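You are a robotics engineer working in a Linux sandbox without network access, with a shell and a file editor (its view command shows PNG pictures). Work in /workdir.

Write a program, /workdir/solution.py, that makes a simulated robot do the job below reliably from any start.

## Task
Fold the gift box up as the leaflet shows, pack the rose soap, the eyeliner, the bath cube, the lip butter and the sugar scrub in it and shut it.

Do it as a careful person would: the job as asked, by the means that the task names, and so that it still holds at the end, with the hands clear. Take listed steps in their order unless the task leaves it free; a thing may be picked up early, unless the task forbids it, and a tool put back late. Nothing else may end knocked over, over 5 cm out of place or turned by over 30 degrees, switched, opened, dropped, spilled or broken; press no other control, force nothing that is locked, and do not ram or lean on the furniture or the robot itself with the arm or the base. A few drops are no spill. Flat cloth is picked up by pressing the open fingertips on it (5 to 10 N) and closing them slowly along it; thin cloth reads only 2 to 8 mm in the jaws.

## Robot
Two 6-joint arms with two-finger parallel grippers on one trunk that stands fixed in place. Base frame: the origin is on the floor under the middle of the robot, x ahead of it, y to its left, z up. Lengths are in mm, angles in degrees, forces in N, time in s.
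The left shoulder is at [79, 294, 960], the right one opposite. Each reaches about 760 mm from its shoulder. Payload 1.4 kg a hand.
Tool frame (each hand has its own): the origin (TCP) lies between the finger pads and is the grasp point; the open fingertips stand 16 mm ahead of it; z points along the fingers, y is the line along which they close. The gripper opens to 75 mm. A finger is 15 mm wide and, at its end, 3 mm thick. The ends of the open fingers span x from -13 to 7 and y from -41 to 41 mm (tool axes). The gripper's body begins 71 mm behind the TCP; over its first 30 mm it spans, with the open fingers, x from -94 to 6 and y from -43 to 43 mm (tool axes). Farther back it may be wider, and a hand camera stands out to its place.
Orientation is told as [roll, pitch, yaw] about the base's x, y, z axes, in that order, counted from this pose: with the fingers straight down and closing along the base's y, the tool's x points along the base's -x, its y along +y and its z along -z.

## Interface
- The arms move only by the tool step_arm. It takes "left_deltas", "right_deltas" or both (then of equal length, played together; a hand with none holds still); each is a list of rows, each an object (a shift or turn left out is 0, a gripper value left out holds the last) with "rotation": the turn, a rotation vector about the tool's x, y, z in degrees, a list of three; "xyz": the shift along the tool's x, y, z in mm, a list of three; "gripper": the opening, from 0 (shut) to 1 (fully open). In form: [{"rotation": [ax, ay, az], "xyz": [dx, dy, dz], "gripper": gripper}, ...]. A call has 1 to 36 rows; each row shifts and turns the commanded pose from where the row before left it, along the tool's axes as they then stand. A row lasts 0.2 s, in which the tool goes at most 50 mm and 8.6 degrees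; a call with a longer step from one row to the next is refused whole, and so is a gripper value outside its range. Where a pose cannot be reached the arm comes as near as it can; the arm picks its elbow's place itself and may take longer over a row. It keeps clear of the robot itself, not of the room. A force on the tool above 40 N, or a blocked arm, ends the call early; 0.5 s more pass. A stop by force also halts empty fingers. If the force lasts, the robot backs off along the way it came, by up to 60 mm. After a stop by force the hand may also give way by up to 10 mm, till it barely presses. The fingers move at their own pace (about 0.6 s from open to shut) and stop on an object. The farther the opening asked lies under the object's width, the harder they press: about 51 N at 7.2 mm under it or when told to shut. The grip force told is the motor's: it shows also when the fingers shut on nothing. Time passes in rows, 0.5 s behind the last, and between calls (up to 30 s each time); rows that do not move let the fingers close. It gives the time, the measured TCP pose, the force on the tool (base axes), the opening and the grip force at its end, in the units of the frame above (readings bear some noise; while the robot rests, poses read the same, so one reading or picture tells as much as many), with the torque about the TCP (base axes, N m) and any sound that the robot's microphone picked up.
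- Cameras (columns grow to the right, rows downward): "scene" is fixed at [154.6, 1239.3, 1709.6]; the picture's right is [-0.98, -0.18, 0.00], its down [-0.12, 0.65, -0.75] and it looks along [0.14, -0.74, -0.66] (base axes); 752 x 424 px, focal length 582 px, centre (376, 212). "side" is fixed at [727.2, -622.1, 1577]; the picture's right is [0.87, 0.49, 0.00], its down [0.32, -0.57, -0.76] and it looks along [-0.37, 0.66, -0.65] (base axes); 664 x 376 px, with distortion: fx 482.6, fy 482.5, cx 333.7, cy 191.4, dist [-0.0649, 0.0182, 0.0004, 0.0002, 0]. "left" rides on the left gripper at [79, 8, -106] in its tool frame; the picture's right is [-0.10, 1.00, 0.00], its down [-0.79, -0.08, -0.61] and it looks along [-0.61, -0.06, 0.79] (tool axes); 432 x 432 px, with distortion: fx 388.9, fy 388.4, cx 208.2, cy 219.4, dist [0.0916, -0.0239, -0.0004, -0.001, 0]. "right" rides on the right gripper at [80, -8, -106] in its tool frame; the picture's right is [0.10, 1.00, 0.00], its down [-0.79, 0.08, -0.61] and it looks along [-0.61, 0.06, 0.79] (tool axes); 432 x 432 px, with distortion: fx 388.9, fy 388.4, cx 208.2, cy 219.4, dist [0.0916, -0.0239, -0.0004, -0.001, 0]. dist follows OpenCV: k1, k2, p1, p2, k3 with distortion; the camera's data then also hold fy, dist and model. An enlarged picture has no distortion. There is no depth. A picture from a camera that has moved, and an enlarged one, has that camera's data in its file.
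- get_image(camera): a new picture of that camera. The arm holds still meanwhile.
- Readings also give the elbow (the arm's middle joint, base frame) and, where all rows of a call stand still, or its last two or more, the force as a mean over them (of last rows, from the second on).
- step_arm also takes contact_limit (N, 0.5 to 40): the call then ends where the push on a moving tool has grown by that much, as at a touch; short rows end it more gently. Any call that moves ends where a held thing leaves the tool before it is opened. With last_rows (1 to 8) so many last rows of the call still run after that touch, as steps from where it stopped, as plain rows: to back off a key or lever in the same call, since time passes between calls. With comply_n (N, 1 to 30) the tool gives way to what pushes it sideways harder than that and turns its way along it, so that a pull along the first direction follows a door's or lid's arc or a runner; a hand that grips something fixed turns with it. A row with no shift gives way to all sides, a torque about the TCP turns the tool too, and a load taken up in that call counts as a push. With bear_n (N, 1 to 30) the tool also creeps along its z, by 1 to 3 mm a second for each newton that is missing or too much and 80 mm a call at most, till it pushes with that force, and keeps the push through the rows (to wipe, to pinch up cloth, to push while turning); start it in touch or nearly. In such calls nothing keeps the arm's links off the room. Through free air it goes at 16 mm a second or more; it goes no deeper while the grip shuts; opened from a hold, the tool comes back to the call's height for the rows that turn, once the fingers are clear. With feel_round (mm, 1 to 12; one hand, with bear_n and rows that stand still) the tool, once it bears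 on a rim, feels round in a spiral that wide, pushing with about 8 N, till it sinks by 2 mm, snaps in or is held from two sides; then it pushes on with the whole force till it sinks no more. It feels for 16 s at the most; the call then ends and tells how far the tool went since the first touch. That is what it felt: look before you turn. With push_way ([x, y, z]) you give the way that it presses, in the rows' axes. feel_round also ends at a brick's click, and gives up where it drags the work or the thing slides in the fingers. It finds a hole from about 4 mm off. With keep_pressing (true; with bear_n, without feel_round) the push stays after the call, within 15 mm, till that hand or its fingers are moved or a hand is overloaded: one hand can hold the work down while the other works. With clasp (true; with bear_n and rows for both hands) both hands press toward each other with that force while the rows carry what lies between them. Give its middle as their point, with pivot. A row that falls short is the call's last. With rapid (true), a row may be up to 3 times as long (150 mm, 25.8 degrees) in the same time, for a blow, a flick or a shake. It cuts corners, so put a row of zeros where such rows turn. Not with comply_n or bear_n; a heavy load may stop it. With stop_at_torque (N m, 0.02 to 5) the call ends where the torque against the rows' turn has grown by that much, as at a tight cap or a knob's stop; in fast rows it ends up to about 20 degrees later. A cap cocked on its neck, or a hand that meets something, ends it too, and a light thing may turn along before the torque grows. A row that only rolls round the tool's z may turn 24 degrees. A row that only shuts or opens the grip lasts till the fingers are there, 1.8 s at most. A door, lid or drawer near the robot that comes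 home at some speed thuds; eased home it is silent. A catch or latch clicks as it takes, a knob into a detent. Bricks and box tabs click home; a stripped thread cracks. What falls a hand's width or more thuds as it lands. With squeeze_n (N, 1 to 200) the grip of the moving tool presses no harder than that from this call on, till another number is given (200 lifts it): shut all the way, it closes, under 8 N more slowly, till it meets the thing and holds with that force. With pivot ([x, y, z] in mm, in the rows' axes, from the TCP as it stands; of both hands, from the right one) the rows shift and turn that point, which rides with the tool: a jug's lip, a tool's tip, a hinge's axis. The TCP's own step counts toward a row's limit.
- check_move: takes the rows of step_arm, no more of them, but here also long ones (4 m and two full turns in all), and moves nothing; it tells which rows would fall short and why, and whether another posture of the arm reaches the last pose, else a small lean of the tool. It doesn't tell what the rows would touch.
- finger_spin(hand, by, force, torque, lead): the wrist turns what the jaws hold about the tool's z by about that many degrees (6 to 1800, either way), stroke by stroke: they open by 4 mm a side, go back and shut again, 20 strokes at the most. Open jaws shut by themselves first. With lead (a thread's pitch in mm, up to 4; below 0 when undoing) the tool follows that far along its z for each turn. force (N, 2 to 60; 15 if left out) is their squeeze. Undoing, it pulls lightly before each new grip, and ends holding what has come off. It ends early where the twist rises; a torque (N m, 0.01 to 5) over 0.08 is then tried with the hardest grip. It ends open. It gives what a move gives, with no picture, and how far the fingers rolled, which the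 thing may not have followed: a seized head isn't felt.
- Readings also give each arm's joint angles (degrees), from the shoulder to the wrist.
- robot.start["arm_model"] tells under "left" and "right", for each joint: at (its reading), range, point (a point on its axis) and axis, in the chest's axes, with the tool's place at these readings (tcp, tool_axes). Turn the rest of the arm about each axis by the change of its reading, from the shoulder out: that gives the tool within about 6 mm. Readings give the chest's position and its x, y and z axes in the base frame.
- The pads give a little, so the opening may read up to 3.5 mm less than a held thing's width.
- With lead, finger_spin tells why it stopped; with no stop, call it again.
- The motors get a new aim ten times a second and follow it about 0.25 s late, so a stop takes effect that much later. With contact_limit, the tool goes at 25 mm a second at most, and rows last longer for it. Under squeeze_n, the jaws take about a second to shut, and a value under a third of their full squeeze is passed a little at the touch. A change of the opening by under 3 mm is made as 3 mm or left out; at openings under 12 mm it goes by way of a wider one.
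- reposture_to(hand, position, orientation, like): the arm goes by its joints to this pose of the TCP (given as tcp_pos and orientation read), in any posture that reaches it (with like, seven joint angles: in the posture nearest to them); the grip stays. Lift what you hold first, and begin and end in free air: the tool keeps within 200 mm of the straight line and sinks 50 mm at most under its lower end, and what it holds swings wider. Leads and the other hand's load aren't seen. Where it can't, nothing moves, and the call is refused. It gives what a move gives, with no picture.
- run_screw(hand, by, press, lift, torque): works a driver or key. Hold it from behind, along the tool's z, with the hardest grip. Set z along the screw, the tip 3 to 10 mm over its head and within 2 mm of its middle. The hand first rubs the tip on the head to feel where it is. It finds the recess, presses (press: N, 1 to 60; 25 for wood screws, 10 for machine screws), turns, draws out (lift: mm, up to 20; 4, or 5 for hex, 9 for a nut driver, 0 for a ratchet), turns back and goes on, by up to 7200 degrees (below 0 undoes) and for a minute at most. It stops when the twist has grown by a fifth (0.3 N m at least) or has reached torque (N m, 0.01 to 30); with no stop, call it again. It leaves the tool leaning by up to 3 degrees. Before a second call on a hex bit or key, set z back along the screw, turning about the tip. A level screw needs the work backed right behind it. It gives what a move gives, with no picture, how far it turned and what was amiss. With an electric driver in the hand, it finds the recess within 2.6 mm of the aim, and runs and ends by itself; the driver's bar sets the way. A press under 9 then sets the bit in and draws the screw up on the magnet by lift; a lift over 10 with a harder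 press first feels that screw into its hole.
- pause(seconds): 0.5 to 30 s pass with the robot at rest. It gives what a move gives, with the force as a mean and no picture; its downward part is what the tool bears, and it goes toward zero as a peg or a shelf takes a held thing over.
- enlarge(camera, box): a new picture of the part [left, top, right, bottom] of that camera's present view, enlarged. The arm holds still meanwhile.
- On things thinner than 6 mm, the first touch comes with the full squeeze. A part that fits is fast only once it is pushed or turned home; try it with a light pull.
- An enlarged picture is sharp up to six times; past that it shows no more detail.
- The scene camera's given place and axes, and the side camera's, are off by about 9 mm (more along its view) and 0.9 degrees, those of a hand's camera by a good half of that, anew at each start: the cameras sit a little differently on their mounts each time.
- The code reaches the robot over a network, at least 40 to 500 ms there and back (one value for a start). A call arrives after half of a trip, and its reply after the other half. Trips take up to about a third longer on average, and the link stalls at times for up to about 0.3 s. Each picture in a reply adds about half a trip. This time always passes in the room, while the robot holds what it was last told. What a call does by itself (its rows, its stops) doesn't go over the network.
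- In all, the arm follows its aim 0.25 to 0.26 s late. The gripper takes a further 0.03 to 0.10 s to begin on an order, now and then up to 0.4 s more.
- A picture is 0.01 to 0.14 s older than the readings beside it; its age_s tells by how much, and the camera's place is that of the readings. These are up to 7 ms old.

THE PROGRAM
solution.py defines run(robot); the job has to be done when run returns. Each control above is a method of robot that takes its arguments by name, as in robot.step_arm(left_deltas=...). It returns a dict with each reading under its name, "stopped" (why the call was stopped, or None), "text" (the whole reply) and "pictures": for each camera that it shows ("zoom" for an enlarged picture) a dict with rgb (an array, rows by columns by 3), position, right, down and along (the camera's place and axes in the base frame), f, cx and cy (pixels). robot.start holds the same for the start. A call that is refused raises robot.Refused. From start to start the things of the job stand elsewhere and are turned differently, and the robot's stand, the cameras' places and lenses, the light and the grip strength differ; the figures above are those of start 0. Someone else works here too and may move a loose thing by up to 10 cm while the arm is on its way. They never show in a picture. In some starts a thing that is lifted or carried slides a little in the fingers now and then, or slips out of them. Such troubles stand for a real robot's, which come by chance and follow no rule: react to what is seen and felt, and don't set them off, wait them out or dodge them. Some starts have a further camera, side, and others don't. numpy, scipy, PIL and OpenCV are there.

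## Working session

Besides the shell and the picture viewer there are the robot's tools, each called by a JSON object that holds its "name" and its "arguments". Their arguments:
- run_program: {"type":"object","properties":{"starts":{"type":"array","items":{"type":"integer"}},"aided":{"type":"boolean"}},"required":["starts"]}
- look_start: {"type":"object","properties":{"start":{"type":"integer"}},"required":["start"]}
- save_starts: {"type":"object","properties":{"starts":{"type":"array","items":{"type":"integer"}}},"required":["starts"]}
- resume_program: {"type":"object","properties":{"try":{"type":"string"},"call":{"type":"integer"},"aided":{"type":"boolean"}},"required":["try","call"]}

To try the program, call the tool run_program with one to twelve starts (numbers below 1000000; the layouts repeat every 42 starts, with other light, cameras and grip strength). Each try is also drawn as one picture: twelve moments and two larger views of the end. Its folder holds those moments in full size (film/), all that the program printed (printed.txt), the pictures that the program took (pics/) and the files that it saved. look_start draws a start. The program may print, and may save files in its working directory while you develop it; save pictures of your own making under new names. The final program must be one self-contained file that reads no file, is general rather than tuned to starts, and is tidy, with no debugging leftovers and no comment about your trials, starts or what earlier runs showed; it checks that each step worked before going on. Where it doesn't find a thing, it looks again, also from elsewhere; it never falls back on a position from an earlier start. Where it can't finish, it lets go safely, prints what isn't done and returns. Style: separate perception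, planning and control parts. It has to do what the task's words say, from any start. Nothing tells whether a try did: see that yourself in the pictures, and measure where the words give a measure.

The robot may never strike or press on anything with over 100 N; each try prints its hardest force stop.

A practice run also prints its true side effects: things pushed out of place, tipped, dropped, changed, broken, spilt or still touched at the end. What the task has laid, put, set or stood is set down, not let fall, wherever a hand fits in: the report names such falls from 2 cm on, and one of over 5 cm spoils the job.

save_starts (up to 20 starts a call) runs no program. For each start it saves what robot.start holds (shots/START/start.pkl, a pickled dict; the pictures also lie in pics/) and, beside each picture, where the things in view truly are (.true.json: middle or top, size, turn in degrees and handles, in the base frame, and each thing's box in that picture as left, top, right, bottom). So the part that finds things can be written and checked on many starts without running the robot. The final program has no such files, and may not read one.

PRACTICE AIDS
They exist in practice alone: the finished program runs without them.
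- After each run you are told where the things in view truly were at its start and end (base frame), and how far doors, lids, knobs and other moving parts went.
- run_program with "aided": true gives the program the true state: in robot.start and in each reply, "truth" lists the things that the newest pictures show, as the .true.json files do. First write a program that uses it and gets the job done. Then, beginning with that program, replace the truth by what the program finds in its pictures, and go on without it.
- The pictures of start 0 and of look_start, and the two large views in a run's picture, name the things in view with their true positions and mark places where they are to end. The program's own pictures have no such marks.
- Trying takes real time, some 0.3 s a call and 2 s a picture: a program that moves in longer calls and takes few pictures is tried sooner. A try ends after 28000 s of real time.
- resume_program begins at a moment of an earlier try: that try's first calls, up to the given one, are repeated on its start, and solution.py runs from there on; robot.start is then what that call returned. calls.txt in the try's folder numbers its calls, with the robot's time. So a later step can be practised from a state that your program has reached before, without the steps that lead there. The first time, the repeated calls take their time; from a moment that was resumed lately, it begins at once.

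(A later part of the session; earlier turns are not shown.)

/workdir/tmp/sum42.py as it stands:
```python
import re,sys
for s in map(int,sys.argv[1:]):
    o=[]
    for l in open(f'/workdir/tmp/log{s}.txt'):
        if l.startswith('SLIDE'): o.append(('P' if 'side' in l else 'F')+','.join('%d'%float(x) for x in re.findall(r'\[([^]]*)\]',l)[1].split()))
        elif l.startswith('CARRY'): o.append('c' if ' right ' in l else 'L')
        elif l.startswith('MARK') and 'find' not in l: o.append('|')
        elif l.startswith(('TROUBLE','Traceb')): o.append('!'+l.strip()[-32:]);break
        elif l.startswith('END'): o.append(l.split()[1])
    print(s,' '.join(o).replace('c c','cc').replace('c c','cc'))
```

```bash
cd /workdir && grep -n "" runs/063_start651/log.txt | sed -n '/MARK pack/,$p' | cut -c1-220; grep -n "WRONG" -B14 -A14 runs/063_start630/log.txt | head -60 | cut -c1-200
```

```text
499:MARK pack 661 t1637 wall3734 cpu307 378,93,10 fro=90 inn=92 lbe=87 lfe=90 ls=89 rbe=85 rfe=90 rs=89 top=88
500:PLAN 661 1s r at [-19 -80  34] z [-0.   0.7 -0.7] x [-1.  0.  0.] c2 | l at [  1 259  73] z [ 0.  -0.6 -0.8] x [-0.5 -0.7  0.5] c7
501:  insist #666 t1650 r [-16.3 -78.   34.4] tilt-45.5 F [ 1  0 -1] w30.1/30 g0 | 378,92,10 fro=90 inn=92 lfe=90 lw=93 rfe=90 rw=93 top=88 tuc=51
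502:  insist #666 t1650 l [  0.7 206.8 139.3] tilt-18.5 F [ 2  2 -1] w0.0/0 g39 | 378,92,10 fro=90 inn=92 lfe=90 lw=93 rfe=90 rw=93 top=88 tuc=51
503:  insist #667 t1652 r [-16.3 -78.   34.4] tilt-45.5 F [ 1  1 -1] w30.1/30 g0 | 378,92,10 fro=90 inn=92 lfe=90 lw=93 lid=4 rfe=90 rw=93 top=88 tuc=51
504:  insist #667 t1652 l [  0.4 131.5 164.8] tilt-18.0 F [1 1 0] w0.0/0 g39 | 378,92,10 fro=90 inn=92 lfe=90 lw=93 lid=4 rfe=90 rw=93 top=88 tuc=51
505:  insist #668 t1654 r [-16.2 -78.2  34.2] tilt-45.4 F [ 3  1 -1] w30.1/30 g0 | 378,92,10 fro=90 inn=92 lfe=90 lw=93 lid=12 rfe=90 rw=93 top=88 tuc=51
506:  insist #668 t1654 l [  1.7  69.6 149.5] tilt18.2 F [-2  1  0] w0.0/0 g39 | 378,92,10 fro=90 inn=92 lfe=90 lw=93 lid=12 rfe=90 rw=93 top=88 tuc=51
507:  insist #669 t1656 r [-16.2 -78.2  34.2] tilt-45.4 F [2 0 0] w30.1/30 g0 | 378,92,10 fro=90 inn=92 lfe=90 lw=93 lid=36 rfe=90 rw=93 top=88 tuc=51
508:  insist #669 t1656 l [  0.3  31.4 132.2] tilt16.0 F [0 2 2] w0.0/0 g39 | 378,92,10 fro=90 inn=92 lfe=90 lw=93 lid=36 rfe=90 rw=93 top=88 tuc=51
509:  insist #670 t1658 r [-15.8 -79.2  34.3] tilt-45.4 F [ 2  0 -2] w29.8/30 g0 | 378,92,10 fro=89 inn=92 lfe=90 lw=93 lid=62 rfe=90 rw=93 top=88 tuc=49
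510:  insist #670 t1658 l [  0.5   0.7 100.5] tilt12.5 F [-3  5  5] w0.0/0 g39 | 378,92,10 fro=89 inn=92 lfe=90 lw=93 lid=62 rfe=90 rw=93 top=88 tuc=49
511:  STOP 671 stopped in row 5 (right hand): the held thing left the tool; the commanded pose is now the []
512:  insist #671 t1661 r [-18.2 -84.6  38. ] tilt-30.2 F [ 0 -1  0] w20.1/20 g0 | 378,88,10 fro=90 inn=92 lfe=90 lw=93 lid=60 rfe=90 rw=93 top=88 tuc=67
513:  insist #671 t1661 l [ -1.1   3.4 108.4] tilt12.5 F [1 2 2] w0.0/0 g38 | 378,88,10 fro=90 inn=92 lfe=90 lw=93 lid=60 rfe=90 rw=93 top=88 tuc=67
514:  STOP 673 stopped in row 5 (right hand): the held thing left the tool; the commanded pose is now the []
515:  insist #673 t1665 r [-22.2 -92.6  36.4] tilt-13.4 F [ 2 -1  0] w17.1/17 g0 | 377,81,10 fro=90 inn=92 lfe=90 lw=93 lid=57 rfe=90 rw=93 top=88 tuc=99
516:  insist #673 t1665 l [ -3.6  -1.4 110.7] tilt12.9 F [-1  0  1] w0.0/0 g38 | 377,81,10 fro=90 inn=92 lfe=90 lw=93 lid=57 rfe=90 rw=93 top=88 tuc=99
517:  insist #675 t1668 r [ -26.7 -105.3   33.2] tilt-10.6 F [ 2 -9 -9] w17.1/17 g0 | 378,70,9 fro=90 inn=92 lfe=90 lw=93 lid=56 rfe=90 rw=93 top=88 tuc=107
518:  insist #675 t1668 l [ -3.5 -14.3 108.1] tilt13.2 F [-3 15 25] w0.0/0 g38 | 378,70,9 fro=90 inn=92 lfe=90 lw=93 lid=56 rfe=90 rw=93 top=88 tuc=107
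519:  STOP 676 stopped in row 4 (left hand): the force on the tool passed its limit at 44 N (the readings []
520:  insist #676 t1670 r [ -26.5 -109.    32.5] tilt-9.6 F [ 1 -1 -1] w17.1/17 g0 | 379,64,9 fro=90 inn=92 lfe=90 lw=93 lid=63 rfe=90 rw=93 top=88 tuc=104
521:  insist #676 t1670 l [ -9.8 -20.4 105.4] tilt12.5 F [-2  2  4] w9.9/10 g0 | 379,64,9 fro=90 inn=92 lfe=90 lw=93 lid=63 rfe=90 rw=93 top=88 tuc=104
522:TROUBLE 676 the right and left hand was stopped
523:  insist #677 t1672 l [ -8.5  -3.4 168. ] tilt12.2 F [1 1 0] w35.0/35 g0 | 380,66,9 fro=90 inn=92 lfe=90 ls=89 lw=93 lid=67 rfe=90 top=88 tuc=102
524:  insist #678 t1675 r [ -27.3 -110.7  103.8] tilt-11.2 F [ 0  1 -2] w41.9/42 g0 | 378,81,9 fro=90 inn=92 lfe=90 lw=93 lid=52 rfe=90 rw=92 top=88 tuc=60
525:  look #683 scene 0.92 [-3.6 -2.6  0.2] tuc-8
526:  look #685 left 0.94 [-3.3 -3.7  0.2] top+4
527:SEEN n2 374,77,9 bac=45 fro=91 inn=88 lbe=87 lfe=88 ls=90 lw=94 lid=37(+2) rbe=86 rfe=88 rs=90 rw=93 top=92(+4) tuc=58
528:  mark 685
529:MARK find_gifts 685 t1693 wall3884 cpu312 378,81,9 bac=46 lbe=87 lw=93 lid=35 rbe=86 rs=89 rw=92 top=88 tuc=60
530:PLAN 685 1s r at [  0 -80  35] z [-0.   0.7 -0.7] x [-1. -0.  0.] c0 | l at [  0 165 147] z [-0.  -0.6 -0.8] x [-1.  0. -0.] c0
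531:  insist #691 t1710 r [ -4.9 -77.3  36.6] tilt-41.9 F [1 0 0] w27.9/28 g0 | 378,81,9 fro=90 inn=92 lfe=90 lw=93 lid=36 rfe=90 rw=92 top=88 tuc=60
532:  insist #691 t1710 l [  2.1 128.8 149.5] tilt-38.9 F [ 2  1 -1] w0.0/0 g35 | 378,81,9 fro=90 inn=92 lfe=90 lw=93 lid=36 rfe=90 rw=92 top=88 tuc=60
533:  insist #692 t1712 r [ -4.9 -77.3  36.6] tilt-41.9 F [1 0 0] w27.9/28 g0 | 378,81,9 fro=90 inn=92 lfe=90 lw=93 lid=41 rfe=90 rw=92 top=88 tuc=60
534:  insist #692 t1712 l [  1.6  88.2 145.8] tilt38.4 F [-1  1  1] w0.0/0 g34 | 378,81,9 fro=90 inn=92 lfe=90 lw=93 lid=41 rfe=90 rw=92 top=88 tuc=60
535:  insist #693 t1714 r [ -4.9 -77.3  36.6] tilt-41.9 F [2 0 0] w27.9/28 g0 | 378,81,9 fro=90 inn=92 lfe=90 lw=93 lid=46 rfe=90 rw=92 top=88 tuc=60
536:  insist #693 t1714 l [  0.9  49.2 139.2] tilt35.6 F [-2  2 -2] w0.0/0 g34 | 378,81,9 fro=90 inn=92 lfe=90 lw=93 lid=46 rfe=90 rw=92 top=88 tuc=60
537:  insist #694 t1716 r [ -4.9 -77.3  36.6] tilt-41.9 F [1 1 0] w27.9/28 g0 | 378,81,9 fro=90 inn=92 lfe=90 lw=93 lid=55 rfe=90 rw=92 top=88 tuc=60
538:  insist #694 t1716 l [  0.1  18.5 121.7] tilt30.4 F [ 4 -1  0] w0.0/0 g34 | 378,81,9 fro=90 inn=92 lfe=90 lw=93 lid=55 rfe=90 rw=92 top=88 tuc=60
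539:  insist #695 t1718 r [ -5.2 -77.8  36.2] tilt-41.7 F [ 1  0 -2] w27.9/28 g0 | 378,81,9 fro=89 inn=92 lfe=90 lw=93 lid=62 rfe=90 rw=92 top=88 tuc=59
540:  insist #695 t1718 l [  0.4   2.6 102.8] tilt26.1 F [0 4 5] w0.0/0 g34 | 378,81,9 fro=89 inn=92 lfe=90 lw=93 lid=62 rfe=90 rw=92 top=88 tuc=59
541:  insist #696 t1720 r [ -5.7 -82.6  39.5] tilt-29.4 F [ 4 -1 -3] w20.1/21 g0 | 378,79,9 fro=90 inn=92 lfe=90 lw=93 lid=65 rfe=90 rw=92 top=88 tuc=67
542:  insist #696 t1720 l [  0.4   8.1 106.5] tilt25.5 F [ 1  7 12] w0.0/0 g35 | 378,79,9 fro=90 inn=92 lfe=90 lw=93 lid=65 rfe=90 rw=92 top=88 tuc=67
543:  insist #697 t1722 r [ -8.  -86.1  40.8] tilt-14.9 F [-3 -2  0] w16.1/16 g0 | 378,77,9 fro=90 inn=92 lfe=90 lw=93 lid=67 rfe=90 rw=92 top=88 tuc=93
544:  insist #697 t1722 l [ -1.7   3.  102. ] tilt25.8 F [0 1 3] w0.0/0 g34 | 378,77,9 fro=90 inn=92 lfe=90 lw=93 lid=67 rfe=90 rw=92 top=88 tuc=93
545:  insist #698 t1724 r [ -7.8 -86.4  40.6] tilt-14.8 F [-2 -3  0] w16.1/16 g0 | 378,77,9 fro=90 inn=92 lfe=90 lw=93 lid=74 rfe=90 rw=92 top=88 tuc=100
546:  insist #698 t1724 l [-0.5 -5.7 86.8] tilt25.2 F [-1  3  4] w0.0/0 g35 | 378,77,9 fro=90 inn=92 lfe=90 lw=93 lid=74 rfe=90 rw=92 top=88 tuc=100
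547:  insist #699 t1726 r [ -7.5 -86.2  41.5] tilt-14.8 F [-2 -2  0] w16.1/16 g0 | 378,77,9 fro=90 inn=92 lfe=90 lw=93 lid=84 rfe=90 rw=92 top=88 tuc=99
548:  insist #699 t1726 l [-0.4 -7.1 72.4] tilt24.8 F [0 0 4] w0.0/0 g35 | 378,77,9 fro=90 inn=92 lfe=90 lw=93 lid=84 rfe=90 rw=92 top=88 tuc=99
549:  insist #700 t1728 r [ -8.9 -82.3  74.1] tilt-27.1 F [ 2  1 -1] w31.9/32 g0 | 377,79,9 fro=90 inn=92 lfe=90 lw=93 lid=88 rfe=90 rw=92 top=88 tuc=91
550:  insist #700 t1728 l [-1.3 -8.  65. ] tilt24.3 F [-2  2  2] w0.0/0 g34 | 377,79,9 fro=90 inn=92 lfe=90 lw=93 lid=88 rfe=90 rw=92 top=88 tuc=91
551:  insist #701 t1730 r [ -3.9 -78.8  89.2] tilt-32.3 F [ 0  0 -1] w31.9/32 g0 | 377,79,9 fro=90 inn=92 lfe=90 lw=93 lid=94 rs=90 rw=92 top=88 tuc=86
552:  insist #701 t1730 l [-0.5 -9.  53.4] tilt24.7 F [-1  1  6] w0.0/0 g34 | 377,79,9 fro=90 inn=92 lfe=90 lw=93 lid=94 rs=90 rw=92 top=88 tuc=86
553:  insist #704 t1739 l [  0.3   6.2 118.6] tilt25.3 F [ 0  0 -1] w0.0/0 g34 | 377,79,9 bac=88 fro=90 inn=92 lfe=90 lid=94 rfe=90 rw=92 top=88 tuc=85
554:  insist #705 t1742 r [  -9.2 -100.9  156.4] tilt-32.0 F [-4 -1 -1] w56.7/57 g0 | 377,79,9 bac=88 lbe=90 ls=90 lw=93 lid=94 rbe=90 rs=90 rw=92 top=88
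555:  look #709 scene 1.00 [-3.7 -3.7  0.2] 
556:  look #711 right 0.94 [-3.3 -3.1  0.4] top+5 inn-5 tuc+5
557:SEEN n2 373,75,9 bac=87 fro=90 inn=87(-5) lbe=87 lfe=88 ls=90 lw=90(-3) lid=95 rbe=86 rfe=88 rs=90 rw=90 top=93(+5) tuc=90(+5)
558:  mark 711
559:MARK shut 711 t1786 wall4078 cpu314 377,79,9 fro=90 inn=92 lfe=90 ls=90 lw=93 lid=94 rfe=90 top=88 tuc=85
560:The box is folded, packed and shut.
561:END t1793 377,79,9 
477-  look #623 scene 0.00 [11.4  3.5  0.3] top+10 inn-9 lid+7 tuc+7
478-  look #625 left 0.69 [11.1  9.4  0.6] top+10 inn-9 tuc+5
479-SEEN n2 376,79,11 bac=43 fro=90 inn=86(-9) lbe=82 lfe=88 ls=90 lw=95 lid=21 rbe=84 rfe=88 rs=89 rw=93 top=94(+10) tuc=62(+5)
480-  mark 625
481-MARK raise_back 625 t1330 wall3607 cpu521 365,70,11 fro=90 inn=95 lfe=90 ls=89 rbe=85 rfe=90 rs=89 top=84 tuc=58
482-  touch #632 t1342 r [ -0.8 -79.7  56.6] tilt-0.0 F [0 0 3] w0.0/0 g37 | 365,70,11 fro=90 inn=95 lfe=90 ls=89 lw=94 rfe=90 rs=89 top=84 tuc=58
483-  seat_f #634 t1346 r [ -5.5 -81.   51. ] tilt1.1 F [ 0 -1 30] w0.0/0 g37 | 365,70,11 fro=90 inn=88 lfe=91 ls=89 lw=94 rfe=91 rs=89 top=91 tuc=58
484-  insist #635 t1348 r [ -6.  -81.5 121.5] tilt0.9 F [-1 -1 -2] w0.0/0 g36 | 365,68,11 fro=90 inn=88 lfe=90 ls=90 lw=94 rfe=90 rs=89 top=91 tuc=58
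485-  look #636 scene 0.85 [11.1  7.3  0.3] tuc-44
486-  look #638 left 0.69 [11.3  6.2  0.2] tuc-43
487-  look #640 left 0.49 [11.3  6.2  0.2] tuc-43
488-  look #642 left 0.00 [11.3  6.2  0.2] tuc-43
489-  look #644 left 0.77 [11.2  5.1  0.2] tuc-43
490-SEEN n5 376,73,11 bac=40 fro=90 inn=85(-4) lbe=82 lfe=88 ls=91 lw=95 lid=23 rbe=85 rfe=88 rs=90 rw=92 top=94(+3) tuc=14(-43)
491:WRONG None {'tuck': np.float64(-43.418209450684365)} [11.2  5.1  0.2]
492-  mark 644
493-MARK seat_front 644 t1366 wall3666 cpu524 365,68,11 fro=90 inn=88 lfe=90 ls=90 lw=94 rfe=90 rs=89 top=91 tuc=58
494-  sight #647 right rs 1.20 [ 584 -111  -15] err [ 5 -5  0] tilt 0 z740
495-CARRY 647 rose soap right 90 30 [ 584 -111  -15] [341 103  11]
496-  move #652 t1380 r [ 168.7 -221.1    9. ] tilt0.2 F [-4 -1  0] w57.5/58 g0 | 365,68,11 fro=90 inn=88 lfe=90 ls=90 rbe=85 rfe=90 rs=89 top=91 tuc=58
497-  carry #654 t1388 r [-26.2  35.8  28.2] tilt0.1 F [0 0 0] w39.6/0 g14 | 365,68,11 bac=37 fro=90 inn=88 lbe=85 lfe=90 ls=90 rbe=85 rs=89 top=91
498-  touch #657 t1391 r [-23.2  37.7  12.2] tilt0.2 F [-1  2  6] w39.8/0 g14 | 365,69,11 bac=37 fro=90 inn=88 lbe=85 lfe=90 ls=90 rbe=85 rs=89 top=91
499-  insist #658 t1393 r [-22.1  39.1  84.6] tilt0.3 F [ 0  0 -2] w48.5/49 g0 | 365,69,11 bac=37 inn=88 lbe=85 ls=90 lw=94 lid=20 rbe=85 rs=89 top=91
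500-  sight #660 right rs 0.80 [343 105  11] err [ 2 -5  0] tilt 0 z743
501-  mark 660
502-  sight #663 left bc 1.02 [513  27 -54] err [ 1 -3 89] tilt 0 z740
503-CARRY 663 bath cube left 180 15 [513  27 -54] [402 115 -78]
504-  move #668 t1410 l [126.4 -68.8   6.1] tilt-0.2 F [ 0 -1  1] w55.9/56 g0 | 365,69,11 bac=37 fro=90 inn=88 lfe=90 ls=90 rbe=85 rfe=90 rs=89 top=91
505-  carry #670 t1416 l [38.3 34.4 25.3] tilt0.1 F [-2  2  1] w35.6/0 g15 | 365,69,11 bac=37 fro=90 inn=88 lbe=85 ls=90 rbe=85 rfe=90 rs=89 top=91
--
561-  insist #758 t1566 r [-21.4 -90.6  37.8] tilt-14.4 F [ 3 -4 -2] w16.3/17 g0 | 366,63,11 fro=90 inn=88 lfe=90 lw=94 lid=82 rfe=90 rw=92 top=91 tuc=100
562-  insist #758 t1566 l [ -1.1 -10.1  77.8] tilt11.1 F [-1  9 13] w0.0/0 g39 | 366,63,11 fro=90 inn=88 lfe=90 lw=94 lid=82 rfe=90 rw=92 top=91 tuc=100
563-  insist #759 t1568 r [ -23.9 -100.7   59.9] tilt-22.0 F [ 3 -3 -4] w31.5/32 g0 | 367,60,11 fro=90 inn=88 lfe=90 lw=94 lid=81 rfe=90 rw=92 top=91 tuc=110
564-  insist #759 t1568 l [ -2.  -17.4  74.3] tilt12.3 F [0 5 9] w0.0/0 g40 | 367,60,11 fro=90 inn=88 lfe=90 lw=94 lid=81 rfe=90 rw=92 top=91 tuc=110
565-  insist #760 t1570 r [-21.5 -82.8  84.6] tilt-32.2 F [ 1  0 -2] w32.2/32 g0 | 367,60,11 fro=90 inn=88 lfe=90 ls=90 lw=94 lid=93 rw=92 top=91 tuc=87
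566-  insist #760 t1570 l [ -3.1 -18.9  56.9] tilt11.8 F [-1  2  4] w0.0/0 g40 | 367,60,11 fro=90 inn=88 lfe=90 ls=90 lw=94 lid=93 rw=92 top=91 tuc=87
567-  insist #763 t1578 l [  0.5  -6.8 128.7] tilt11.9 F [-1  0 -1] w0.0/0 g40 | 367,60,11 fro=90 inn=88 lfe=90 ls=90 lw=94 lid=93 rfe=90 top=91 tuc=86
568-  insist #764 t1580 r [ -22.5 -102.3  150.6] tilt-32.3 F [ 2  2 -1] w57.3/57 g0 | 367,60,11 bac=88 fro=90 inn=88 lfe=90 lw=94 lid=93 rw=92 top=91 tuc=86
569-  look #768 scene 0.97 [10.7  4.9 -0.5] 
570-  look #770 right 0.57 [10.7  4.9 -0.5] 
571-  look #772 right 0.55 [10.7  4.9 -0.5] 
572-  look #774 right 0.58 [10.7  4.9 -0.5] 
573-  look #776 right 0.84 [11.2  4.8 -0.2] lbe-8
574-SEEN n5 378,64,10 bac=87 fro=89 inn=85(-4) lbe=82(-8) lfe=88 ls=91 lw=90(-4) lid=90(-4) rbe=85 rfe=88 rs=90 rw=90 top=94(+3) tuc=90(+4)
575:WRONG None {'left back ear': np.float64(-7.530528101518328)} [11.2  4.8 -0.2]
576-  mark 776
577-MARK shut 776 t1632 wall4176 cpu535 367,60,11 fro=90 inn=88 lbe=90 lfe=90 ls=90 lw=94 lid=93 rfe=90 top=91 tuc=86
578-The box is folded, packed and shut.
579-END t1636 367,60,11 
```

```bash
cd /workdir && pgrep -f fake.py; python3 tmp/sum42.py 3 11 21 22 35 29 24 8; wc -l src/*.py
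```

```text
16753
16756
16758
3 | P395,135,-10 |
11 P375,90,20 | P395,135,-10 |
21 c P375,90,20 | P395,180,0 P355,135,10
22 | c P355,135,-10 L P395,180,10 | | | P375,90,10 | ccc L c | | t853
35 | P395,180,0 cc P375,90,-10 P415,135,0 | | | P375,90,10 | c L ccccc | | t895
29 | c P415,135,20 | L | | c P375,90,10 | L L ccc | | t852
24 | | P395,135,0 | P395,90,0 | P375,90,10 | cccc L c | | t820
8 | P355,270,-10 P375,270,10 cc P435,135,20 | | | c P375,90,10 | cc L c L | | t915
   199 src/a_geometry.py
   190 src/b_robot.py
   245 src/c_box.py
   228 src/d_views.py
   251 src/e_belief.py
    98 src/f_things.py
   194 src/g_paths.py
   225 src/h_folds.py
   187 src/i_pairs.py
   464 src/j_lid.py
   176 src/k_hands.py
   561 src/m_job.py
  3018 total
```

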